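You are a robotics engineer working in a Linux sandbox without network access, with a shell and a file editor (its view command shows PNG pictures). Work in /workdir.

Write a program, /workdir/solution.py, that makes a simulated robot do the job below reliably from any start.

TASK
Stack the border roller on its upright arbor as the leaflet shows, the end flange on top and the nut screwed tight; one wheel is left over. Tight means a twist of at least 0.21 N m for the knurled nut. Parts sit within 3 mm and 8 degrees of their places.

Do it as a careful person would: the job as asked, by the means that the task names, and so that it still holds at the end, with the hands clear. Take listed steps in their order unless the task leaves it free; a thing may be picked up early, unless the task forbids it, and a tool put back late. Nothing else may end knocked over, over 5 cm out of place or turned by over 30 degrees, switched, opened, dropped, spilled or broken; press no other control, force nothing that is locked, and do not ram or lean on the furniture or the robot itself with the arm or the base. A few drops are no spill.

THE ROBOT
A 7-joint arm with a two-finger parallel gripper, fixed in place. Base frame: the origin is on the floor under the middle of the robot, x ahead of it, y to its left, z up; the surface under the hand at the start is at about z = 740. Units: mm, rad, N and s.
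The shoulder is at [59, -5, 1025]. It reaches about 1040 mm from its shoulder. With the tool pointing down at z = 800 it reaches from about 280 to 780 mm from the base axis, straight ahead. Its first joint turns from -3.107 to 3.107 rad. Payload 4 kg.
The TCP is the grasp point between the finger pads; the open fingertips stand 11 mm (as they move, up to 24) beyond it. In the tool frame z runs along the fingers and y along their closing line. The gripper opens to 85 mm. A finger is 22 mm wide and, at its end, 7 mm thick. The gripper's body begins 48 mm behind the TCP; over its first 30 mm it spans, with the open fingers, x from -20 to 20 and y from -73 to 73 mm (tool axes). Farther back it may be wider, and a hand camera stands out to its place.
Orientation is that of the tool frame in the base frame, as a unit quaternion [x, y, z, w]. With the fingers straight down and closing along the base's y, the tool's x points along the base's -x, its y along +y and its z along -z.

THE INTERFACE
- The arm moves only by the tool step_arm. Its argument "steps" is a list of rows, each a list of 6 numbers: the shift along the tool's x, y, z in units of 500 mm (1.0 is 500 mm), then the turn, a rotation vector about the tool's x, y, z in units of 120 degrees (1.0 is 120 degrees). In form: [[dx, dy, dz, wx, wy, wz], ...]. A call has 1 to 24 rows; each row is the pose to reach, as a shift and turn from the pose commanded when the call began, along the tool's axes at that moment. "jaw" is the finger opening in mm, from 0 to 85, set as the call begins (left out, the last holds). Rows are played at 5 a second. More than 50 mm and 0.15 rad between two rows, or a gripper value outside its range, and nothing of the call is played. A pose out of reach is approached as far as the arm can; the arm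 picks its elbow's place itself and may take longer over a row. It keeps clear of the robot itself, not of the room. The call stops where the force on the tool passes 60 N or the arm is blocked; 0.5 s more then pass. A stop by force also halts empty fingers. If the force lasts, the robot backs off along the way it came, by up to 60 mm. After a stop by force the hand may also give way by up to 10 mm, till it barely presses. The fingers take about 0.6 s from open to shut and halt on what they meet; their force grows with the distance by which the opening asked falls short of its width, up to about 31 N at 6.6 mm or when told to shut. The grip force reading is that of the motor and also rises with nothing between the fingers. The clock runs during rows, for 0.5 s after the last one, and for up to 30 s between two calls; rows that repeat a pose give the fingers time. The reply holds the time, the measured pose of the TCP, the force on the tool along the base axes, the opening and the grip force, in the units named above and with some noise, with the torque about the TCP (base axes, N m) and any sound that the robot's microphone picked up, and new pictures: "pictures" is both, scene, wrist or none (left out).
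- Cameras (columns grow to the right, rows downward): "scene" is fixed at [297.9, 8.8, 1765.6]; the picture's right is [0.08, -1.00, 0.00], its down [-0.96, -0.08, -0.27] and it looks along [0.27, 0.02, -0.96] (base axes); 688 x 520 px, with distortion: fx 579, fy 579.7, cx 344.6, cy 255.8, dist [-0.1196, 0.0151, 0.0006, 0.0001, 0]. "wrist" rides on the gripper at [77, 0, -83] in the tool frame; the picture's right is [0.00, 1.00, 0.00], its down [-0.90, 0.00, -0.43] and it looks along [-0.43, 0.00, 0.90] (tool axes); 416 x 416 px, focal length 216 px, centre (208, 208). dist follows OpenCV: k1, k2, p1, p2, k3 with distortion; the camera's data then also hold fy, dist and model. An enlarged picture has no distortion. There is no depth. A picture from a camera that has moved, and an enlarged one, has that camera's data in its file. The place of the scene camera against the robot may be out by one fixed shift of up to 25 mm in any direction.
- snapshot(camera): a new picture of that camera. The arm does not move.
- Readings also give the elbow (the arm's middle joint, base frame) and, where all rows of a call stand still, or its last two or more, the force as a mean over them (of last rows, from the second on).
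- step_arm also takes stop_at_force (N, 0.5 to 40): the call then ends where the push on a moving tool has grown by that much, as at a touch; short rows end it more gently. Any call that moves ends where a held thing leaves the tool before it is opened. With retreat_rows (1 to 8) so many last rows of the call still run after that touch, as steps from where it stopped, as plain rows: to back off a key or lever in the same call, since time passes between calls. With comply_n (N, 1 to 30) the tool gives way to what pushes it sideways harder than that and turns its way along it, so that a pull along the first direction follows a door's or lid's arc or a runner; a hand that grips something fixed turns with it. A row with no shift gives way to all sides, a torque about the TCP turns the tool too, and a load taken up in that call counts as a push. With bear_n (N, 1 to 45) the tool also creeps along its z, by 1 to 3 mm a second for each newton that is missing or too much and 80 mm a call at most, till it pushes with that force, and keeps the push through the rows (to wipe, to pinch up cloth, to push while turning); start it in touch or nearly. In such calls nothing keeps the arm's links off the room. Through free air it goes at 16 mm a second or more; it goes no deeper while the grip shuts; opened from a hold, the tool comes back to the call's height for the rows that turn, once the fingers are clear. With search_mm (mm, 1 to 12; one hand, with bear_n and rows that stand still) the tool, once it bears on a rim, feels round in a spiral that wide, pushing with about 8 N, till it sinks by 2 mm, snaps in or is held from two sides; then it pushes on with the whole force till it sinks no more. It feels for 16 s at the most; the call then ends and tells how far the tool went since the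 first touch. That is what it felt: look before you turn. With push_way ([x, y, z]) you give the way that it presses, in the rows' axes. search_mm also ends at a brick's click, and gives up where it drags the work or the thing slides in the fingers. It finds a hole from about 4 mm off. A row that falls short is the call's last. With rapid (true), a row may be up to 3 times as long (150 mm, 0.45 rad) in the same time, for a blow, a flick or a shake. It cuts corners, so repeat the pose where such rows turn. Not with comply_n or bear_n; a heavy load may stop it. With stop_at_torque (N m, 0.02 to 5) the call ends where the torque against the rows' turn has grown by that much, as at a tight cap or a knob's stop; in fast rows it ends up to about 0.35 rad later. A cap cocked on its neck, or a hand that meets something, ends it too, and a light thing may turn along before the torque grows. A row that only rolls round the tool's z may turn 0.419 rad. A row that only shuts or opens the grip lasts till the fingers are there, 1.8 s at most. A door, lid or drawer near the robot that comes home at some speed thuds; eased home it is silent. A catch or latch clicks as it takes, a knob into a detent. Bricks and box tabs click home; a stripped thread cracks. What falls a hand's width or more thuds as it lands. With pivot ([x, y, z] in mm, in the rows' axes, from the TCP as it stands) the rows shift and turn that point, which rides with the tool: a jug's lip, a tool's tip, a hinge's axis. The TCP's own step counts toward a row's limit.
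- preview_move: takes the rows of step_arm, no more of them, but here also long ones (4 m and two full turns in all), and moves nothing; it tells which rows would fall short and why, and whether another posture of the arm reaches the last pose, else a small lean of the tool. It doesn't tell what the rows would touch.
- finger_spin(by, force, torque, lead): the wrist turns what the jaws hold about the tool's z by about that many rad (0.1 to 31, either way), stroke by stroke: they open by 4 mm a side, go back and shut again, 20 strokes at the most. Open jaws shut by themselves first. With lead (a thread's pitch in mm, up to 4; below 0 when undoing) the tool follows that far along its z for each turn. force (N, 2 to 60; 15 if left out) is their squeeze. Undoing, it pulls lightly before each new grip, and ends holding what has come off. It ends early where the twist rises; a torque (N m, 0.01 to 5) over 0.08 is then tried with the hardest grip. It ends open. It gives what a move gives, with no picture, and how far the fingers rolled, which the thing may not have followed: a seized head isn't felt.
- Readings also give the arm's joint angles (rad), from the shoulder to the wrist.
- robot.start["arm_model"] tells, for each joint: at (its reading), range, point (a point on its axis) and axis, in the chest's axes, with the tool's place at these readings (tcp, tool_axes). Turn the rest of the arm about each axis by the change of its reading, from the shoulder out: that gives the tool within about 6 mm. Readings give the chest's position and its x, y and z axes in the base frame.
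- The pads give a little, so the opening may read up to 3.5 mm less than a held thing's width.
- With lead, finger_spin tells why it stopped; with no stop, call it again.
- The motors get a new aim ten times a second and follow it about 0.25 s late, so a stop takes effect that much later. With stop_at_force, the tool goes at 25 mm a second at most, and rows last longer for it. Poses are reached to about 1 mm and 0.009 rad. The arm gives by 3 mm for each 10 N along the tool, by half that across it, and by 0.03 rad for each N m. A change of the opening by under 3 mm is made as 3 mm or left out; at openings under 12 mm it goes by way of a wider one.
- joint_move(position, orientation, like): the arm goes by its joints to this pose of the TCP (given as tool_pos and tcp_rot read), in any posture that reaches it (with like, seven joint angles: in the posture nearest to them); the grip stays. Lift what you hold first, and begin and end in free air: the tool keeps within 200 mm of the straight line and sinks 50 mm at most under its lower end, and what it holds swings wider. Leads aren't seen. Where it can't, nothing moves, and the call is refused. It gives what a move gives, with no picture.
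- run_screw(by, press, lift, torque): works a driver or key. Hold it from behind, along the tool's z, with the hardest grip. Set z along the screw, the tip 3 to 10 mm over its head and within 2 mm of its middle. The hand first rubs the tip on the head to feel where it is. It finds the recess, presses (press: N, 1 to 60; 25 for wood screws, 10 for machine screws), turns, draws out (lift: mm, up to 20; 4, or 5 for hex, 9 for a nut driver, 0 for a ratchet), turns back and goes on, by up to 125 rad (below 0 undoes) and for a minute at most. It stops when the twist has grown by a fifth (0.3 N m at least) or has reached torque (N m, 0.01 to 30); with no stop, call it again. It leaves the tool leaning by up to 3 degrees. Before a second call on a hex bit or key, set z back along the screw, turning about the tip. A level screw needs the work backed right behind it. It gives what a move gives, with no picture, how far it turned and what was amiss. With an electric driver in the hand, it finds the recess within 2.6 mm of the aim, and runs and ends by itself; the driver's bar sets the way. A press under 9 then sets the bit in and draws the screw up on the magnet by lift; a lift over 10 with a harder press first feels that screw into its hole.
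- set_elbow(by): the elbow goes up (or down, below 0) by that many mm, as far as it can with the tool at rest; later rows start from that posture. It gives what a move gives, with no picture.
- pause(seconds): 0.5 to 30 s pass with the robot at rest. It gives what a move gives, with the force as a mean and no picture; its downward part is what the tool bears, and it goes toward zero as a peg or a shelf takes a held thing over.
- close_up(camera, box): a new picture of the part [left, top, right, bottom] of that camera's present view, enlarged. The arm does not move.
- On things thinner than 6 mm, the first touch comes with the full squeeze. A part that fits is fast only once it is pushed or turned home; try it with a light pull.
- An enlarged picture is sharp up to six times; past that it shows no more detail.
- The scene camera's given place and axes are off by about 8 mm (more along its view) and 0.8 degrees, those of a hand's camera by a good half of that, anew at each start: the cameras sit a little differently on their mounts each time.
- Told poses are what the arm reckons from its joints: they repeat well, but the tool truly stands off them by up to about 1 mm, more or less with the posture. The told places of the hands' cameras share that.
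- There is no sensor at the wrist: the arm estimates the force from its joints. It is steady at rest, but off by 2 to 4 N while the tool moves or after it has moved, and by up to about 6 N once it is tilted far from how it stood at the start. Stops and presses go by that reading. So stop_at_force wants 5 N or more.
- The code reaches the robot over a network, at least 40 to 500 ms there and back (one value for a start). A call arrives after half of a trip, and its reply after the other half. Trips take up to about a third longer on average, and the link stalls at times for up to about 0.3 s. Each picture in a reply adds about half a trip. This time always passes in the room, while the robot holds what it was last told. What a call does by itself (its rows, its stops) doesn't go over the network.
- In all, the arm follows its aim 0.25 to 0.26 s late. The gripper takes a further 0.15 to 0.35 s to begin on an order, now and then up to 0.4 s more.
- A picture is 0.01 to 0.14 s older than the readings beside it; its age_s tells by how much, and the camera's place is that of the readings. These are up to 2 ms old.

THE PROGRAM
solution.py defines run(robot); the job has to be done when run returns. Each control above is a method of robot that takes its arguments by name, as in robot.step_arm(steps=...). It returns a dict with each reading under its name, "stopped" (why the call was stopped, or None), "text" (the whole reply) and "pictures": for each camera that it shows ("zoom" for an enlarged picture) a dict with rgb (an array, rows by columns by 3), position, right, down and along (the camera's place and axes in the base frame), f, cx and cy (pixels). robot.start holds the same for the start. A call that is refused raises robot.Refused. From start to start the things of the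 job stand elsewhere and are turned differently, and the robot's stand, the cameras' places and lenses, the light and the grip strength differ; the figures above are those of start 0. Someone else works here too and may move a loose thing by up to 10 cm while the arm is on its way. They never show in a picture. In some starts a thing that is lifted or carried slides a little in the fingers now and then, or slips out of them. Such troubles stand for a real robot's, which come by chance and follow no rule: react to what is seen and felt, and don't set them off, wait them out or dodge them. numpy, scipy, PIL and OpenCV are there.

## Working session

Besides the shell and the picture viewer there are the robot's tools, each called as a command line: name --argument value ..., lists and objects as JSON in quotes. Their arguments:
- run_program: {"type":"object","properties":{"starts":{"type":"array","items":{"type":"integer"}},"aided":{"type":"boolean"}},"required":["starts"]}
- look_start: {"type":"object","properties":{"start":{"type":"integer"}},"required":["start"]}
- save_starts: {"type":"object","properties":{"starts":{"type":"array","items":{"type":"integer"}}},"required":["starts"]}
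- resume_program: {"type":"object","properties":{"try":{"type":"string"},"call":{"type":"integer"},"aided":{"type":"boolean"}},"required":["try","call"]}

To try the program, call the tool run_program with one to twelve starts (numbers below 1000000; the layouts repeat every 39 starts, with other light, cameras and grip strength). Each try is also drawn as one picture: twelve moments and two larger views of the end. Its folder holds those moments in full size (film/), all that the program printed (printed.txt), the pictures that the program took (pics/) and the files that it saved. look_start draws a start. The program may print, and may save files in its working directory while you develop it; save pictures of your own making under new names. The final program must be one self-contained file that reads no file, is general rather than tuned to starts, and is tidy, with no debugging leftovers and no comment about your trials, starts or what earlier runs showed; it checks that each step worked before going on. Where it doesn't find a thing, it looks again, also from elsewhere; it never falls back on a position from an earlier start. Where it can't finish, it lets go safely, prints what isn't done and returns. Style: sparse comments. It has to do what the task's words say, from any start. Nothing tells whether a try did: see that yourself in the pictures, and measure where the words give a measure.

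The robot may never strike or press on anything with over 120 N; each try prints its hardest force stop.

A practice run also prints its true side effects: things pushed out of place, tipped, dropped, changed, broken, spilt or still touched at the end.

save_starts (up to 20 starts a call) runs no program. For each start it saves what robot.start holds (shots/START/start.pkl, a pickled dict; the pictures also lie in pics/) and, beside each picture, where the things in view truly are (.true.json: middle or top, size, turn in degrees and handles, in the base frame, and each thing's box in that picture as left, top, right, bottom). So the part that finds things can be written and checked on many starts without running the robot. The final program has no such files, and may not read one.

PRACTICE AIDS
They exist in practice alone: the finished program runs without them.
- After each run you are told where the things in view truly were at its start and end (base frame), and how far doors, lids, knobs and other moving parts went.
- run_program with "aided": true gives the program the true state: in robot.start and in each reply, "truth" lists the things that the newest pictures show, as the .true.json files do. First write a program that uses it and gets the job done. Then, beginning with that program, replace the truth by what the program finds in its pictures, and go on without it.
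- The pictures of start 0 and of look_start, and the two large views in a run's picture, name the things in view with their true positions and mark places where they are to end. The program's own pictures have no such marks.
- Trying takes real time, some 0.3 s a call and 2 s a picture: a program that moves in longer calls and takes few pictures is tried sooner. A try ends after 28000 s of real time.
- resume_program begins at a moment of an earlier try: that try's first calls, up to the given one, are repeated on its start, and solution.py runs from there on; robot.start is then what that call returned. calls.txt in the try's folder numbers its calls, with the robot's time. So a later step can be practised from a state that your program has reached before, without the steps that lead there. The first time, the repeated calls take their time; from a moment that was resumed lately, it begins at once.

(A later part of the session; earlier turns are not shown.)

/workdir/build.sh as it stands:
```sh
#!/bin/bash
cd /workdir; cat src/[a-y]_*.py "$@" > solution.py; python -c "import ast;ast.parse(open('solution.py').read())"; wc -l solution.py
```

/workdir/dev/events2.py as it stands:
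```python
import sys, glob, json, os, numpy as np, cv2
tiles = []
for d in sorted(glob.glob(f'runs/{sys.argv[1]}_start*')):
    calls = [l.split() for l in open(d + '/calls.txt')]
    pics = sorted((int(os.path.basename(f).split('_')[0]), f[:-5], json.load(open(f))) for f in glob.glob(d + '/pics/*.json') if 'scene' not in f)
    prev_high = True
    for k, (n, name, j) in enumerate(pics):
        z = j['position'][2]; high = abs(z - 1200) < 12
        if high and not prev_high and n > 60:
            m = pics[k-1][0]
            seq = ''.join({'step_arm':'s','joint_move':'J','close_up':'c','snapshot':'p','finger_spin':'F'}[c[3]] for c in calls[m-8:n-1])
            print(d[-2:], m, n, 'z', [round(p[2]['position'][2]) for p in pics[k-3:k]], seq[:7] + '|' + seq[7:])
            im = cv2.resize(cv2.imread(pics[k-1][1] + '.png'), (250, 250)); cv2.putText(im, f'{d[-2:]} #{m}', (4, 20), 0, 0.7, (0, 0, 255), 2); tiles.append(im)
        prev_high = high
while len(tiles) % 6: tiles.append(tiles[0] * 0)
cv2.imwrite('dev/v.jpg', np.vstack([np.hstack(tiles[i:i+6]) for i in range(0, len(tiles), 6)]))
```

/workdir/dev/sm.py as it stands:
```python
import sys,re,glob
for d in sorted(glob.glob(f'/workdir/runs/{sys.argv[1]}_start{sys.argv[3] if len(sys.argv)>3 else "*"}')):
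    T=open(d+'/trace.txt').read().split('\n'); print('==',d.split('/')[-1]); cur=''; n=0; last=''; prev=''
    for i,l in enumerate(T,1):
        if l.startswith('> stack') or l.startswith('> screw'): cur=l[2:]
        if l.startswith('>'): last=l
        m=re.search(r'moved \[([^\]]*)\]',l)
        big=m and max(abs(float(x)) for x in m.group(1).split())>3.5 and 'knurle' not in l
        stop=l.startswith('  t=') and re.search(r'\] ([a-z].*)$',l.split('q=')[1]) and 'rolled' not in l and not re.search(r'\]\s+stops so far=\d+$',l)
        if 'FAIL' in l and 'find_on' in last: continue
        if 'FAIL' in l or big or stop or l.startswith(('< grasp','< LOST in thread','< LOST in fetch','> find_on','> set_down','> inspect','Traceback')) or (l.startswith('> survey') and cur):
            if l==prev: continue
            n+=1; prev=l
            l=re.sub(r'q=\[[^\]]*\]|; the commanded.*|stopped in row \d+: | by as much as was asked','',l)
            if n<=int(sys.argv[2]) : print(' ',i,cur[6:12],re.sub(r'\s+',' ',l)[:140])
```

run_program --starts '[69,70,112,149,125,130,146]'

```text
start 69: the program ran to its end; ended at 847 s after 367 calls; force stops 0; side effects: none; picture: runs/042_start69/film.png
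truly, at the start (base frame, mm): stripe wheel middle [386.0, 67.0, 746.0], turned 154.0 degrees; zigzag wheel middle [665.0, 321.0, 751.0], turned -132.0 degrees; spacer wheel middle [711.0, -183.0, 746.0], turned -113.0 degrees; diamond wheel middle [457.0, 176.0, 755.0], turned -118.0 degrees; spacer wheel middle [394.0, 365.0, 746.0], turned 107.0 degrees; zigzag wheel middle [543.0, -187.0, 751.0], turned 41.0 degrees; stripe wheel middle [551.0, 241.0, 746.0], turned 110.0 degrees; end flange middle [729.0, 178.0, 745.0], turned -140.0 degrees; knurled nut middle [502.0, 67.0, 747.0], turned 108.0 degrees
truly, at the end (base frame, mm): stripe wheel middle [600.0, 100.0, 786.0], turned 91.0 degrees; zigzag wheel middle [600.0, 100.0, 804.0], turned -180.0 degrees; diamond wheel middle [600.0, 100.0, 842.0], turned -91.0 degrees; zigzag wheel middle [600.0, 100.0, 879.0], turned 89.0 degrees; stripe wheel middle [600.0, 100.0, 897.0], turned 88.0 degrees; end flange middle [600.0, 99.0, 908.0], turned -116.0 degrees; knurled nut middle [600.0, 100.0, 920.0], turned 51.0 degrees; dot wheel middle [560.0, 325.0, 751.0], turned -85.0 degrees; leaflet middle [916.0, 54.0, 873.0], turned -99.0 degrees

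start 70: the program ran to its end; ended at 748 s after 317 calls; force stops 0; side effects: none; picture: runs/042_start70/film.png
truly, at the start (base frame, mm): stripe wheel middle [707.0, 191.0, 746.0], turned 133.0 degrees; zigzag wheel middle [646.0, 424.0, 751.0], turned 142.0 degrees; spacer wheel middle [624.0, -116.0, 746.0], turned -13.0 degrees; diamond wheel middle [527.0, 278.0, 755.0], turned -38.0 degrees; spacer wheel middle [530.0, 528.0, 746.0], turned 157.0 degrees; zigzag wheel middle [432.0, 72.0, 751.0], turned 70.0 degrees; stripe wheel middle [684.0, 314.0, 746.0], turned 6.0 degrees; end flange middle [597.0, -11.0, 745.0], turned -77.0 degrees; knurled nut middle [515.0, 145.0, 747.0], turned -131.0 degrees
truly, at the end (base frame, mm): stripe wheel middle [600.0, 200.0, 896.0], turned -2.0 degrees; zigzag wheel middle [600.0, 200.0, 804.0], turned 90.0 degrees; diamond wheel middle [600.0, 200.0, 841.0], turned 0.0 degrees; zigzag wheel middle [600.0, 200.0, 879.0], turned -2.0 degrees; stripe wheel middle [600.0, 200.0, 786.0], turned 0.0 degrees; end flange middle [600.0, 200.0, 908.0], turned -114.0 degrees; knurled nut middle [600.0, 200.0, 920.0], turned -174.0 degrees; dot wheel middle [560.0, 425.0, 751.0], turned -85.0 degrees; leaflet middle [916.0, 135.0, 873.0], turned -100.0 degrees

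start 112: the program ran to its end; ended at 744 s after 313 calls; force stops 0; side effects: none; picture: runs/042_start112/film.png
truly, at the start (base frame, mm): stripe wheel middle [498.0, 273.0, 746.0], turned -26.0 degrees; zigzag wheel middle [349.0, 640.0, 751.0], turned -2.0 degrees; spacer wheel middle [692.0, 350.0, 746.0], turned -88.0 degrees; diamond wheel middle [353.0, 316.0, 755.0], turned 83.0 degrees; spacer wheel middle [246.0, 621.0, 746.0], turned 103.0 degrees; zigzag wheel middle [668.0, 217.0, 751.0], turned -94.0 degrees; stripe wheel middle [437.0, 564.0, 746.0], turned -140.0 degrees; end flange middle [604.0, 459.0, 745.0], turned 117.0 degrees; knurled nut middle [592.0, 75.0, 747.0], turned -16.0 degrees
truly, at the end (base frame, mm): stripe wheel middle [495.0, 424.0, 897.0], turned -47.0 degrees; zigzag wheel middle [495.0, 424.0, 879.0], turned -47.0 degrees; diamond wheel middle [495.0, 424.0, 842.0], turned 135.0 degrees; zigzag wheel middle [495.0, 424.0, 804.0], turned -44.0 degrees; stripe wheel middle [495.0, 425.0, 786.0], turned -136.0 degrees; end flange middle [494.0, 425.0, 908.0], turned 64.0 degrees; knurled nut middle [495.0, 424.0, 920.0], turned -21.0 degrees; leaflet middle [766.0, 557.0, 873.0], turned -35.0 degrees; dot wheel middle [307.0, 555.0, 751.0], turned -40.0 degrees

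start 149: the program ran to its end; ended at 1025 s after 498 calls; force stops 0; side effects: none; picture: runs/042_start149/film.png
truly, at the start (base frame, mm): stripe wheel middle [513.0, -36.0, 746.0], turned 139.0 degrees; zigzag wheel middle [742.0, 288.0, 751.0], turned -127.0 degrees; spacer wheel middle [635.0, -242.0, 746.0], turned -139.0 degrees; diamond wheel middle [540.0, 86.0, 755.0], turned 61.0 degrees; spacer wheel middle [651.0, 385.0, 746.0], turned -77.0 degrees; zigzag wheel middle [600.0, -135.0, 751.0], turned 89.0 degrees; stripe wheel middle [661.0, 175.0, 746.0], turned -43.0 degrees; end flange middle [790.0, -126.0, 745.0], turned -175.0 degrees; knurled nut middle [668.0, -354.0, 747.0], turned 97.0 degrees
truly, at the end (base frame, mm): stripe wheel middle [650.0, 50.0, 786.0], turned 0.0 degrees; zigzag wheel middle [650.0, 50.0, 804.0], turned 179.0 degrees; diamond wheel middle [650.0, 50.0, 842.0], turned 89.0 degrees; zigzag wheel middle [650.0, 50.0, 879.0], turned 88.0 degrees; stripe wheel middle [650.0, 50.0, 896.0], turned -2.0 degrees; end flange middle [651.0, 50.0, 908.0], turned -170.0 degrees; knurled nut middle [650.0, 50.0, 920.0], turned 68.0 degrees; dot wheel middle [610.0, 275.0, 751.0], turned -85.0 degrees; leaflet middle [945.0, 153.0, 873.0], turned -75.0 degrees

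start 125: the program ran to its end; ended at 791 s after 313 calls; force stops 0; side effects: none; picture: runs/042_start125/film.png
truly, at the start (base frame, mm): stripe wheel middle [555.0, 42.0, 746.0], turned -83.0 degrees; zigzag wheel middle [705.0, 475.0, 751.0], turned 13.0 degrees; spacer wheel middle [503.0, -35.0, 746.0], turned -149.0 degrees; diamond wheel middle [491.0, 308.0, 755.0], turned 67.0 degrees; spacer wheel middle [409.0, 387.0, 746.0], turned -48.0 degrees; zigzag wheel middle [414.0, 105.0, 751.0], turned 65.0 degrees; stripe wheel middle [604.0, 335.0, 746.0], turned 134.0 degrees; end flange middle [713.0, 16.0, 745.0], turned -82.0 degrees; knurled nut middle [659.0, -184.0, 747.0], turned -80.0 degrees
truly, at the end (base frame, mm): stripe wheel middle [600.0, 200.0, 896.0], turned -2.0 degrees; zigzag wheel middle [600.0, 200.0, 804.0], turned 0.0 degrees; diamond wheel middle [600.0, 200.0, 842.0], turned -1.0 degrees; zigzag wheel middle [600.0, 200.0, 879.0], turned -1.0 degrees; stripe wheel middle [600.0, 200.0, 786.0], turned 90.0 degrees; end flange middle [601.0, 200.0, 908.0], turned -84.0 degrees; knurled nut middle [600.0, 200.0, 920.0], turned -129.0 degrees; leaflet middle [883.0, 141.0, 873.0], turned -94.0 degrees; dot wheel middle [560.0, 425.0, 751.0], turned -85.0 degrees

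start 130: the program ran to its end; ended at 746 s after 311 calls; force stops 0; side effects: none; picture: runs/042_start130/film.png
truly, at the start (base frame, mm): stripe wheel middle [480.0, -62.0, 746.0], turned -18.0 degrees; zigzag wheel middle [583.0, 130.0, 751.0], turned 47.0 degrees; spacer wheel middle [540.0, -199.0, 746.0], turned -79.0 degrees; diamond wheel middle [434.0, 66.0, 755.0], turned 65.0 degrees; spacer wheel middle [454.0, 263.0, 746.0], turned 151.0 degrees; zigzag wheel middle [427.0, -281.0, 751.0], turned -121.0 degrees; stripe wheel middle [740.0, 61.0, 746.0], turned -147.0 degrees; end flange middle [656.0, -128.0, 745.0], turned -41.0 degrees; knurled nut middle [675.0, -304.0, 747.0], turned -108.0 degrees
truly, at the end (base frame, mm): stripe wheel middle [600.0, 0.0, 896.0], turned -92.0 degrees; zigzag wheel middle [600.0, 0.0, 804.0], turned 90.0 degrees; spacer wheel middle [600.0, 0.0, 821.0], turned -89.0 degrees; diamond wheel middle [600.0, 0.0, 842.0], turned 0.0 degrees; spacer wheel middle [600.0, 0.0, 862.0], turned 89.0 degrees; zigzag wheel middle [600.0, 0.0, 879.0], turned 178.0 degrees; stripe wheel middle [600.0, 0.0, 786.0], turned -89.0 degrees; end flange middle [600.0, 0.0, 908.0], turned -50.0 degrees; knurled nut middle [600.0, 0.0, 920.0], turned -148.0 degrees; dot wheel middle [560.0, 225.0, 751.0], turned -85.0 degrees; leaflet middle [907.0, -40.0, 873.0], turned -92.0 degrees

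start 146: the program ran to its end; ended at 749 s after 339 calls; force stops 0; side effects: none; picture: runs/042_start146/film.png
truly, at the start (base frame, mm): stripe wheel middle [623.0, 322.0, 746.0], turned 123.0 degrees; zigzag wheel middle [262.0, 720.0, 751.0], turned -61.0 degrees; spacer wheel middle [637.0, 229.0, 746.0], turned -26.0 degrees; diamond wheel middle [311.0, 483.0, 755.0], turned 163.0 degrees; spacer wheel middle [183.0, 571.0, 746.0], turned 80.0 degrees; zigzag wheel middle [470.0, 230.0, 751.0], turned -149.0 degrees; stripe wheel middle [428.0, 641.0, 746.0], turned 61.0 degrees; end flange middle [573.0, 460.0, 745.0], turned 121.0 degrees; knurled nut middle [382.0, 252.0, 747.0], turned -170.0 degrees
truly, at the end (base frame, mm): stripe wheel middle [424.0, 495.0, 897.0], turned 133.0 degrees; zigzag wheel middle [424.0, 495.0, 804.0], turned -45.0 degrees; diamond wheel middle [424.0, 495.0, 842.0], turned 134.0 degrees; zigzag wheel middle [424.0, 495.0, 879.0], turned -47.0 degrees; stripe wheel middle [424.0, 495.0, 786.0], turned 45.0 degrees; end flange middle [424.0, 495.0, 908.0], turned 125.0 degrees; knurled nut middle [424.0, 495.0, 920.0], turned 159.0 degrees; leaflet middle [526.0, 778.0, 873.0], turned -44.0 degrees; dot wheel middle [237.0, 626.0, 751.0], turned -40.0 degrees
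```

```bash
cd /workdir && cat runs/042_start*/printed.txt | head; python dev/sm.py 042 14 | grep -v " OK " | cut -c1-130
```

```text
== 042_start112
== 042_start125
  238 diamon  fit#58 FAIL diamon [603.42 197.71 848.25] yaw -136.6 tilt 0.7 moved [ 1.98 -2.24 -9.38] [0.5 0.5 0.61]
== 042_start130
  410 knurle > set_down
== 042_start146
  252 spacer  t=291.4 [521.9 369.3 940.7] w=0.0 F=[-2.1 -0.8 -1.3] the held thing left the tool
  253 spacer < LOST in thread
  258 spacer > survey
  278 spacer > inspect 
== 042_start149
  87 stripe  t=107.9 [ 626.7 132.8 1022.8] w=8.9 F=[0. 0.6 1.1] the held thing left the tool
  89 stripe < LOST in thread
  94 stripe > find_on_arbor stripe wheel
  130 stripe > survey
  148 stripe > inspect 
  198 stripe  t=247.9 [652.5 9.2 994.1] w=2.3 F=[-0.6 -2.1 1.6] the held thing left the tool
  201 stripe < LOST in thread
  206 stripe > find_on_arbor stripe wheel
  243 stripe > survey
  261 stripe > inspect 
  492 spacer  t=581.4 [642.8 46.1 912.8] w=41.6 F=[-1.3 0.6 0.2] the force on the tool changed
  495 spacer  t=584.0 [642.8 46.2 912.4] w=41.6 F=[-0.4 0.6 1.3] the force on the tool changed
  498 spacer  t=586.8 [642.5 46.4 911.2] w=41.9 F=[-0.2 0.1 0.9] the force on the tool changed
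  627 knurle  fit#175 FAIL knurle [ 666.25 -352.05 755. ] yaw 0.0 tilt 0.0 moved [-2.85 4.7 0. ] [0. 0.06 0. ]
== 042_start69
  282 zigzag  t=342.3 [564.7 -56.7 807.2] w=15.1 F=[-0.1 2.2 -0.5] the held thing left the tool
  284 zigzag < LOST in thread
  286 zigzag  t=343.0 [564.7 -56.7 807.4] w=0.0 F=[ 0.1 1.6 -0.7] the held thing left the tool
  289 zigzag > survey
  310 zigzag > inspect 
  458 knurle  fit#113 FAIL knurle [503.56 73.69 754.98] yaw 0.0 tilt 0.7 moved [ 3.17 6.36 -0.02] [0. 0.12 0. ]
  462 knurle < grasp False
  463 knurle > survey
  481 knurle > inspect 
== 042_start70
  423 end fl  fit#91 FAIL end fl [601.37 199.65 944.47] yaw -30.3 tilt 0.4 moved [-0.67 0.11 -0.2 ] [1. 0.5 1. ]
```

```bash
cd /workdir && ./build.sh && python -m py_compile solution.py && python /tmp/flakes.py && awk 'length>120{print FNR": "length}' solution.py; grep -c -i "debug\|open(\|pickle\|truth" solution.py; diff final_037.py solution.py; cp solution.py final_043.py
```

```text
1429 solution.py
unused top: ['run']
Trouble []; Lost []; View []; Arbor []; Part []; Leaflet []; Kinematics []; Arm []; Bench []; Job []; 
attrs set never read: set()
0
1230,1233c1230,1234
<         seen = self.glance() if there else []
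<         if part.flat or not there:
<             part = next((new for new in seen if new.kind is part.kind and new.gap(part.middle) < 8), None)
<         if part is None:
---
>         if there:
>             same = [new for new in self.glance() if new.kind is part.kind and new.gap(part.middle) < 8]
>             if part.flat:
>                 part = same[0] if same else self.measure(part, (6, 0), 0.003)
>         if not there or part is None:
```

run_program --starts '[76,77,78,79,80,81,82,83,84,85,86,87]' --aided false

```text
start 76: the program ran to its end; ended at 761 s after 349 calls; force stops 0; side effects: none; picture: runs/043_start76/film.png
truly, at the start (base frame, mm): stripe wheel middle [480.0, -155.0, 746.0], turned -135.0 degrees; zigzag wheel middle [662.0, 177.0, 751.0], turned -99.0 degrees; spacer wheel middle [631.0, -259.0, 746.0], turned 165.0 degrees; diamond wheel middle [469.0, 0.0, 755.0], turned -72.0 degrees; spacer wheel middle [533.0, 274.0, 746.0], turned -48.0 degrees; zigzag wheel middle [483.0, -302.0, 751.0], turned 144.0 degrees; stripe wheel middle [711.0, 20.0, 746.0], turned 122.0 degrees; end flange middle [729.0, -209.0, 745.0], turned -156.0 degrees; knurled nut middle [569.0, -248.0, 747.0], turned 70.0 degrees
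truly, at the end (base frame, mm): stripe wheel middle [600.0, -50.0, 786.0], turned 180.0 degrees; zigzag wheel middle [600.0, -50.0, 804.0], turned -91.0 degrees; diamond wheel middle [600.0, -50.0, 842.0], turned -1.0 degrees; zigzag wheel middle [600.0, -50.0, 879.0], turned 89.0 degrees; stripe wheel middle [600.0, -50.0, 897.0], turned 179.0 degrees; end flange middle [600.0, -50.0, 908.0], turned -146.0 degrees; knurled nut middle [600.0, -50.0, 920.0], turned 49.0 degrees; dot wheel middle [560.0, 175.0, 751.0], turned -85.0 degrees; leaflet middle [904.0, 8.0, 873.0], turned -86.0 degrees

start 77: the program ran to its end; ended at 889 s after 386 calls; force stops 0; side effects: none; picture: runs/043_start77/film.png
truly, at the start (base frame, mm): stripe wheel middle [598.0, -71.0, 746.0], turned -179.0 degrees; zigzag wheel middle [633.0, 365.0, 751.0], turned 74.0 degrees; spacer wheel middle [583.0, -264.0, 746.0], turned -30.0 degrees; diamond wheel middle [477.0, 140.0, 755.0], turned -92.0 degrees; spacer wheel middle [423.0, 290.0, 746.0], turned 39.0 degrees; zigzag wheel middle [585.0, -175.0, 751.0], turned -6.0 degrees; stripe wheel middle [703.0, 37.0, 746.0], turned -8.0 degrees; end flange middle [454.0, -4.0, 745.0], turned -156.0 degrees; knurled nut middle [671.0, -138.0, 747.0], turned -29.0 degrees; dot wheel middle [560.0, 275.0, 751.0], turned -85.0 degrees
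truly, at the end (base frame, mm): stripe wheel middle [600.0, 50.0, 786.0], turned 90.0 degrees; zigzag wheel middle [600.0, 50.0, 804.0], turned 0.0 degrees; diamond wheel middle [600.0, 50.0, 842.0], turned -180.0 degrees; zigzag wheel middle [600.0, 50.0, 879.0], turned -1.0 degrees; stripe wheel middle [600.0, 50.0, 897.0], turned -2.0 degrees; end flange middle [600.0, 50.0, 908.0], turned -92.0 degrees; knurled nut middle [600.0, 50.0, 920.0], turned -57.0 degrees; leaflet middle [877.0, 123.0, 873.0], turned -99.0 degrees; dot wheel middle [560.0, 275.0, 751.0], turned -85.0 degrees

start 78: the program ran to its end; ended at 942 s after 363 calls; force stops 0; side effects: none; picture: runs/043_start78/film.png
truly, at the start (base frame, mm): stripe wheel middle [517.0, -65.0, 746.0], turned -41.0 degrees; zigzag wheel middle [646.0, 216.0, 751.0], turned 110.0 degrees; spacer wheel middle [648.0, -281.0, 746.0], turned 169.0 degrees; diamond wheel middle [465.0, 110.0, 755.0], turned 49.0 degrees; spacer wheel middle [562.0, 301.0, 746.0], turned 122.0 degrees; zigzag wheel middle [423.0, -70.0, 751.0], turned 6.0 degrees; stripe wheel middle [630.0, 119.0, 746.0], turned 127.0 degrees; end flange middle [713.0, -19.0, 745.0], turned 58.0 degrees; knurled nut middle [723.0, -104.0, 747.0], turned -41.0 degrees
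truly, at the end (base frame, mm): stripe wheel middle [600.0, 0.0, 896.0], turned -92.0 degrees; zigzag wheel middle [600.0, 0.0, 804.0], turned 90.0 degrees; diamond wheel middle [600.0, 0.0, 842.0], turned 91.0 degrees; zigzag wheel middle [600.0, 0.0, 879.0], turned 89.0 degrees; stripe wheel middle [600.0, 0.0, 786.0], turned 180.0 degrees; end flange middle [600.0, 0.0, 908.0], turned -28.0 degrees; knurled nut middle [600.0, 0.0, 920.0], turned -101.0 degrees; dot wheel middle [560.0, 225.0, 751.0], turned -85.0 degrees; leaflet middle [920.0, 61.0, 873.0], turned -94.0 degrees

start 79: the program ran to its end; ended at 684 s after 334 calls; force stops 0; side effects: none; picture: runs/043_start79/film.png
truly, at the start (base frame, mm): stripe wheel middle [443.0, -39.0, 746.0], turned 101.0 degrees; zigzag wheel middle [686.0, 268.0, 751.0], turned -12.0 degrees; spacer wheel middle [629.0, -153.0, 746.0], turned -115.0 degrees; diamond wheel middle [536.0, 169.0, 755.0], turned 44.0 degrees; spacer wheel middle [639.0, 357.0, 746.0], turned 95.0 degrees; zigzag wheel middle [522.0, -209.0, 751.0], turned -51.0 degrees; stripe wheel middle [720.0, 106.0, 746.0], turned 122.0 degrees; end flange middle [508.0, -315.0, 745.0], turned 45.0 degrees; knurled nut middle [759.0, -34.0, 747.0], turned 7.0 degrees; dot wheel middle [560.0, 275.0, 751.0], turned -85.0 degrees
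truly, at the end (base frame, mm): stripe wheel middle [600.0, 50.0, 896.0], turned 178.0 degrees; zigzag wheel middle [600.0, 50.0, 804.0], turned 0.0 degrees; diamond wheel middle [600.0, 50.0, 842.0], turned 90.0 degrees; zigzag wheel middle [600.0, 50.0, 879.0], turned -2.0 degrees; stripe wheel middle [600.0, 50.0, 786.0], turned 179.0 degrees; end flange middle [601.0, 50.0, 908.0], turned 48.0 degrees; knurled nut middle [600.0, 50.0, 920.0], turned -47.0 degrees; dot wheel middle [560.0, 275.0, 751.0], turned -85.0 degrees; leaflet middle [921.0, 57.0, 873.0], turned -87.0 degrees

start 80: the program ran to its end; ended at 649 s after 308 calls; force stops 0; side effects: none; picture: runs/043_start80/film.png
truly, at the start (base frame, mm): stripe wheel middle [504.0, -43.0, 746.0], turned -140.0 degrees; zigzag wheel middle [715.0, 300.0, 751.0], turned -34.0 degrees; spacer wheel middle [736.0, -244.0, 746.0], turned -2.0 degrees; diamond wheel middle [467.0, 77.0, 755.0], turned 62.0 degrees; spacer wheel middle [574.0, 401.0, 746.0], turned -115.0 degrees; zigzag wheel middle [449.0, -239.0, 751.0], turned -173.0 degrees; stripe wheel middle [768.0, 99.0, 746.0], turned 139.0 degrees; end flange middle [632.0, -364.0, 745.0], turned -42.0 degrees; knurled nut middle [639.0, -160.0, 747.0], turned -15.0 degrees
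truly, at the end (base frame, mm): stripe wheel middle [650.0, 50.0, 896.0], turned 178.0 degrees; zigzag wheel middle [650.0, 50.0, 804.0], turned -90.0 degrees; diamond wheel middle [650.0, 50.0, 841.0], turned 0.0 degrees; zigzag wheel middle [650.0, 50.0, 879.0], turned -91.0 degrees; stripe wheel middle [650.0, 50.0, 786.0], turned -180.0 degrees; end flange middle [650.0, 50.0, 908.0], turned -18.0 degrees; knurled nut middle [650.0, 50.0, 920.0], turned -71.0 degrees; dot wheel middle [610.0, 275.0, 751.0], turned -85.0 degrees; leaflet middle [977.0, 26.0, 873.0], turned -99.0 degrees

start 81: the program ran to its end; ended at 700 s after 311 calls; force stops 0; side effects: none; picture: runs/043_start81/film.png
truly, at the start (base frame, mm): stripe wheel middle [559.0, -138.0, 746.0], turned -56.0 degrees; zigzag wheel middle [736.0, 226.0, 751.0], turned 104.0 degrees; spacer wheel middle [648.0, -237.0, 746.0], turned 16.0 degrees; diamond wheel middle [498.0, 111.0, 755.0], turned -62.0 degrees; spacer wheel middle [644.0, 340.0, 746.0], turned 172.0 degrees; zigzag wheel middle [395.0, -98.0, 751.0], turned 170.0 degrees; stripe wheel middle [637.0, 158.0, 746.0], turned 174.0 degrees; end flange middle [380.0, 10.0, 745.0], turned -110.0 degrees; knurled nut middle [578.0, -373.0, 747.0], turned 108.0 degrees
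truly, at the end (base frame, mm): stripe wheel middle [600.0, 0.0, 896.0], turned -92.0 degrees; zigzag wheel middle [600.0, 0.0, 804.0], turned 90.0 degrees; diamond wheel middle [600.0, 0.0, 842.0], turned 0.0 degrees; zigzag wheel middle [600.0, 0.0, 879.0], turned -91.0 degrees; stripe wheel middle [600.0, 0.0, 786.0], turned 179.0 degrees; end flange middle [600.0, -1.0, 908.0], turned 170.0 degrees; knurled nut middle [600.0, 0.0, 920.0], turned 73.0 degrees; dot wheel middle [560.0, 225.0, 751.0], turned -85.0 degrees; leaflet middle [906.0, -116.0, 873.0], turned -95.0 degrees

start 82: the program ran to its end; ended at 653 s after 311 calls; force stops 0; side effects: none; picture: runs/043_start82/film.png
truly, at the start (base frame, mm): stripe wheel middle [657.0, -127.0, 746.0], turned -123.0 degrees; zigzag wheel middle [826.0, 189.0, 751.0], turned 163.0 degrees; spacer wheel middle [647.0, -250.0, 746.0], turned 108.0 degrees; diamond wheel middle [550.0, -12.0, 755.0], turned -57.0 degrees; spacer wheel middle [493.0, 319.0, 746.0], turned 40.0 degrees; zigzag wheel middle [485.0, -128.0, 751.0], turned -138.0 degrees; stripe wheel middle [779.0, 86.0, 746.0], turned -1.0 degrees; end flange middle [790.0, -322.0, 745.0], turned -60.0 degrees; knurled nut middle [739.0, -146.0, 747.0], turned -164.0 degrees
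truly, at the end (base frame, mm): stripe wheel middle [650.0, 0.0, 896.0], turned -92.0 degrees; zigzag wheel middle [650.0, 0.0, 804.0], turned -179.0 degrees; diamond wheel middle [650.0, 0.0, 842.0], turned 0.0 degrees; zigzag wheel middle [650.0, 0.0, 879.0], turned 179.0 degrees; stripe wheel middle [650.0, 0.0, 786.0], turned 1.0 degrees; end flange middle [650.0, -1.0, 908.0], turned -35.0 degrees; knurled nut middle [650.0, 0.0, 920.0], turned 149.0 degrees; dot wheel middle [610.0, 225.0, 751.0], turned -85.0 degrees; leaflet middle [959.0, -85.0, 873.0], turned -94.0 degrees

start 83: the program ran to its end; ended at 832 s after 321 calls; force stops 0; side effects: none; picture: runs/043_start83/film.png
truly, at the start (base frame, mm): stripe wheel middle [438.0, -104.0, 746.0], turned 66.0 degrees; zigzag wheel middle [651.0, 205.0, 751.0], turned -76.0 degrees; spacer wheel middle [666.0, -253.0, 746.0], turned -153.0 degrees; diamond wheel middle [560.0, 77.0, 755.0], turned 83.0 degrees; spacer wheel middle [455.0, 283.0, 746.0], turned 135.0 degrees; zigzag wheel middle [364.0, -225.0, 751.0], turned -151.0 degrees; stripe wheel middle [661.0, 61.0, 746.0], turned -14.0 degrees; end flange middle [470.0, 58.0, 745.0], turned -77.0 degrees; knurled nut middle [579.0, -441.0, 747.0], turned -16.0 degrees; dot wheel middle [560.0, 175.0, 751.0], turned -85.0 degrees
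truly, at the end (base frame, mm): stripe wheel middle [600.0, -50.0, 786.0], turned -1.0 degrees; zigzag wheel middle [600.0, -50.0, 804.0], turned -90.0 degrees; diamond wheel middle [600.0, -50.0, 842.0], turned -180.0 degrees; spacer wheel middle [600.0, -50.0, 862.0], turned 180.0 degrees; zigzag wheel middle [600.0, -50.0, 879.0], turned 178.0 degrees; stripe wheel middle [600.0, -50.0, 897.0], turned -3.0 degrees; end flange middle [601.0, -50.0, 908.0], turned -27.0 degrees; knurled nut middle [600.0, -50.0, 920.0], turned -26.0 degrees; leaflet middle [904.0, -1.0, 873.0], turned -77.0 degrees; dot wheel middle [560.0, 175.0, 751.0], turned -85.0 degrees

start 84: the program ran to its end; ended at 679 s after 306 calls; force stops 0; side effects: none; picture: runs/043_start84/film.png
truly, at the start (base frame, mm): stripe wheel middle [653.0, -175.0, 746.0], turned 115.0 degrees; zigzag wheel middle [755.0, 236.0, 751.0], turned -62.0 degrees; spacer wheel middle [781.0, -311.0, 746.0], turned 34.0 degrees; diamond wheel middle [639.0, 68.0, 755.0], turned 174.0 degrees; spacer wheel middle [485.0, 177.0, 746.0], turned 164.0 degrees; zigzag wheel middle [463.0, -158.0, 751.0], turned 51.0 degrees; stripe wheel middle [747.0, 65.0, 746.0], turned 157.0 degrees; end flange middle [649.0, -417.0, 745.0], turned 105.0 degrees; knurled nut middle [649.0, -290.0, 747.0], turned -167.0 degrees
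truly, at the end (base frame, mm): stripe wheel middle [700.0, -50.0, 786.0], turned 89.0 degrees; zigzag wheel middle [700.0, -50.0, 804.0], turned -91.0 degrees; diamond wheel middle [700.0, -50.0, 842.0], turned 179.0 degrees; zigzag wheel middle [700.0, -50.0, 879.0], turned -2.0 degrees; stripe wheel middle [700.0, -50.0, 897.0], turned 180.0 degrees; end flange middle [701.0, -50.0, 908.0], turned 133.0 degrees; knurled nut middle [700.0, -50.0, 920.0], turned -180.0 degrees; leaflet middle [990.0, -125.0, 873.0], turned -71.0 degrees; dot wheel middle [660.0, 175.0, 751.0], turned -85.0 degrees

start 85: the program ran to its end; ended at 763 s after 333 calls; force stops 0; side effects: none; picture: runs/043_start85/film.png
truly, at the start (base frame, mm): stripe wheel middle [511.0, 91.0, 746.0], turned -117.0 degrees; zigzag wheel middle [692.0, 332.0, 751.0], turned -163.0 degrees; spacer wheel middle [617.0, -37.0, 746.0], turned -36.0 degrees; diamond wheel middle [500.0, 238.0, 755.0], turned 61.0 degrees; spacer wheel middle [587.0, 425.0, 746.0], turned 91.0 degrees; zigzag wheel middle [486.0, -107.0, 751.0], turned -178.0 degrees; stripe wheel middle [713.0, 233.0, 746.0], turned -138.0 degrees; end flange middle [649.0, -281.0, 745.0], turned -111.0 degrees; knurled nut middle [670.0, -149.0, 747.0], turned -172.0 degrees
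truly, at the end (base frame, mm): stripe wheel middle [650.0, 100.0, 896.0], turned -92.0 degrees; zigzag wheel middle [650.0, 100.0, 804.0], turned -180.0 degrees; diamond wheel middle [650.0, 100.0, 841.0], turned 90.0 degrees; zigzag wheel middle [650.0, 100.0, 879.0], turned -92.0 degrees; stripe wheel middle [650.0, 100.0, 786.0], turned 179.0 degrees; end flange middle [651.0, 100.0, 908.0], turned -68.0 degrees; knurled nut middle [650.0, 100.0, 920.0], turned 138.0 degrees; leaflet middle [935.0, 69.0, 873.0], turned -82.0 degrees; dot wheel middle [610.0, 325.0, 751.0], turned -85.0 degrees

start 86: the program ran to its end; ended at 749 s after 365 calls; force stops 0; side effects: none; picture: runs/043_start86/film.png
truly, at the start (base frame, mm): stripe wheel middle [555.0, 42.0, 746.0], turned -83.0 degrees; zigzag wheel middle [705.0, 475.0, 751.0], turned 13.0 degrees; spacer wheel middle [503.0, -35.0, 746.0], turned -149.0 degrees; diamond wheel middle [491.0, 308.0, 755.0], turned 67.0 degrees; spacer wheel middle [409.0, 387.0, 746.0], turned -48.0 degrees; zigzag wheel middle [414.0, 105.0, 751.0], turned 65.0 degrees; stripe wheel middle [604.0, 335.0, 746.0], turned 134.0 degrees; end flange middle [713.0, 16.0, 745.0], turned -82.0 degrees; knurled nut middle [659.0, -184.0, 747.0], turned -80.0 degrees
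truly, at the end (base frame, mm): stripe wheel middle [600.0, 200.0, 896.0], turned -2.0 degrees; zigzag wheel middle [600.0, 200.0, 804.0], turned 1.0 degrees; spacer wheel middle [600.0, 200.0, 821.0], turned -90.0 degrees; diamond wheel middle [600.0, 200.0, 841.0], turned 0.0 degrees; spacer wheel middle [600.0, 200.0, 862.0], turned -90.0 degrees; zigzag wheel middle [600.0, 200.0, 879.0], turned -2.0 degrees; stripe wheel middle [600.0, 200.0, 786.0], turned 90.0 degrees; end flange middle [601.0, 200.0, 908.0], turned -65.0 degrees; knurled nut middle [600.0, 200.0, 920.0], turned -128.0 degrees; leaflet middle [883.0, 141.0, 873.0], turned -94.0 degrees; dot wheel middle [560.0, 425.0, 751.0], turned -85.0 degrees

start 87: the program ran to its end; ended at 1383 s after 609 calls; force stops 0; side effects: none; picture: runs/043_start87/film.png
truly, at the start (base frame, mm): stripe wheel middle [248.0, -550.0, 746.0], turned 13.0 degrees; zigzag wheel middle [710.0, -373.0, 751.0], turned -5.0 degrees; spacer wheel middle [324.0, -648.0, 746.0], turned 128.0 degrees; diamond wheel middle [398.0, -381.0, 755.0], turned 129.0 degrees; spacer wheel middle [646.0, -224.0, 746.0], turned 85.0 degrees; zigzag wheel middle [211.0, -651.0, 751.0], turned -170.0 degrees; stripe wheel middle [648.0, -447.0, 746.0], turned 50.0 degrees; end flange middle [139.0, -483.0, 745.0], turned 142.0 degrees; knurled nut middle [392.0, -603.0, 747.0], turned -89.0 degrees
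truly, at the end (base frame, mm): stripe wheel middle [424.0, -495.0, 897.0], turned 43.0 degrees; zigzag wheel middle [424.0, -495.0, 804.0], turned 45.0 degrees; diamond wheel middle [424.0, -495.0, 842.0], turned 44.0 degrees; zigzag wheel middle [424.0, -495.0, 879.0], turned -47.0 degrees; stripe wheel middle [424.0, -495.0, 786.0], turned 45.0 degrees; end flange middle [424.0, -495.0, 908.0], turned 108.0 degrees; knurled nut middle [424.0, -495.0, 920.0], turned 81.0 degrees; leaflet middle [677.0, -664.0, 873.0], turned -139.0 degrees; dot wheel middle [555.0, -308.0, 751.0], turned -130.0 degrees
```

```bash
cd /workdir && wc -c runs/043_start*/printed.txt | tail -1; cmp solution.py final_043.py && echo "final file unchanged"; for d in runs/043_start*; do cmp -s solution.py $d/solution.py || echo differs $d; echo -n "${d: -2}:$(tail -5 $d/calls.txt | awk '{printf "%s", substr($4,1,1)}') "; done; echo; python dev/events2.py 043 | cut -d']' -f1
```

```text
0 total
final file unchanged
76:cffss 77:cffss 78:cffss 79:cffss 80:cffss 81:cffss 82:cffss 83:cffss 84:cffss 85:cffss 86:cffss 87:cffss 
76 197 206 z [916, 877, 922
77 277 282 z [1087, 1087, 1087
78 297 303 z [916, 877, 922
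85 276 285 z [1007, 917, 877
86 294 302 z [917, 877, 922
87 144 150 z [1087, 1087, 1087
87 196 206 z [916, 875, 921
87 337 344 z [918, 877, 922
87 506 513 z [917, 876, 922
87 574 580 z [1041, 997, 907
```

View /workdir/dev/v.jpg

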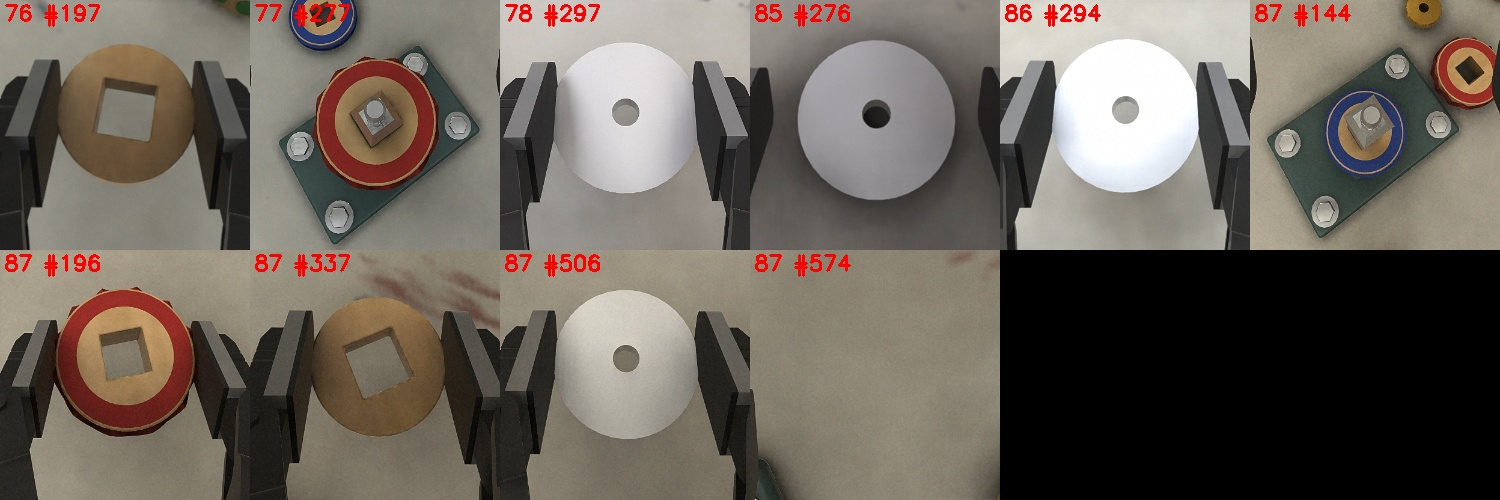

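View /workdir/runs/043_start87/film.png

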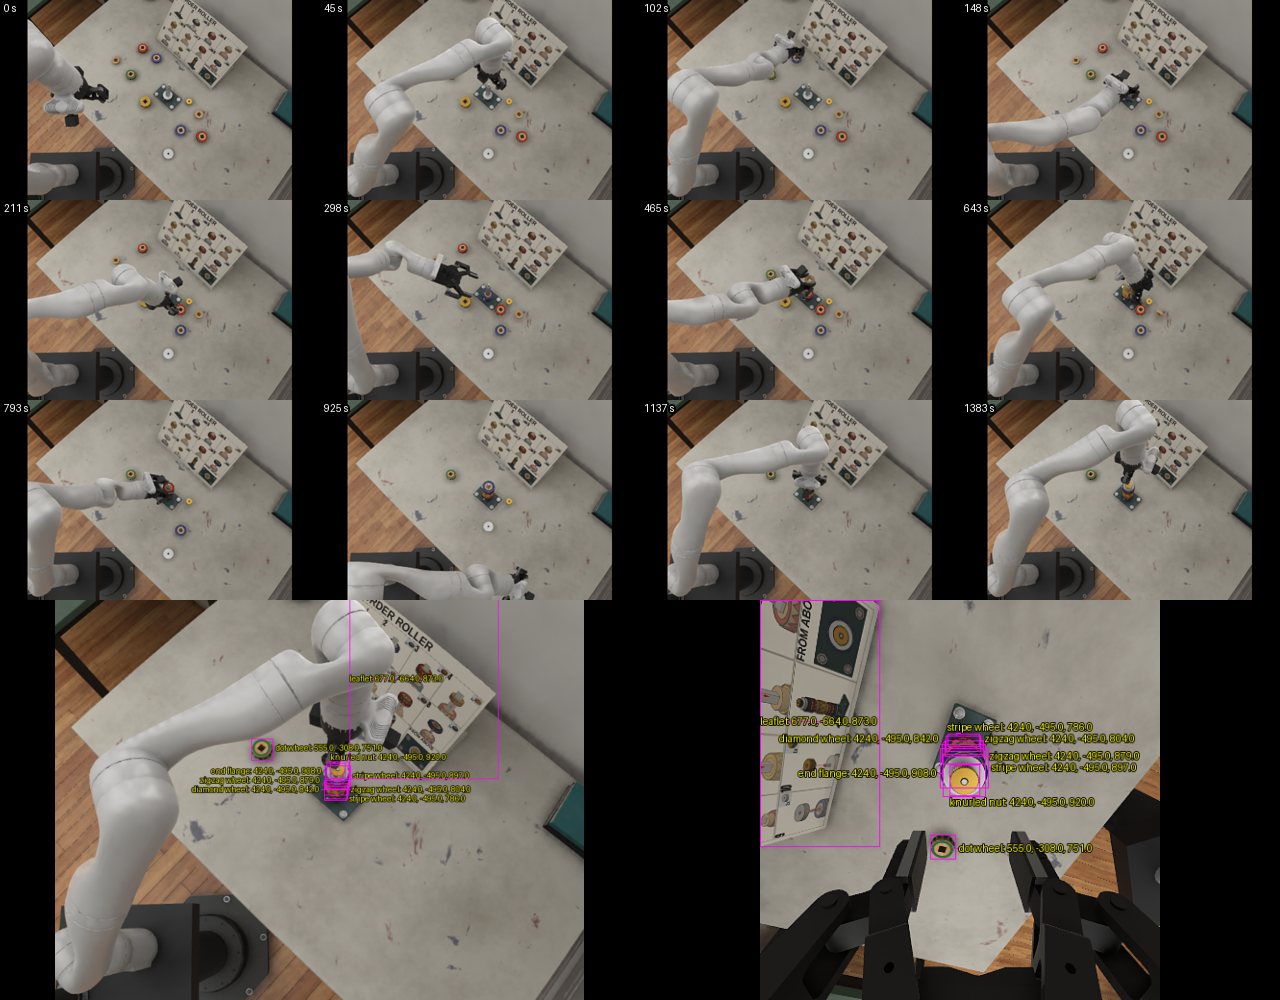

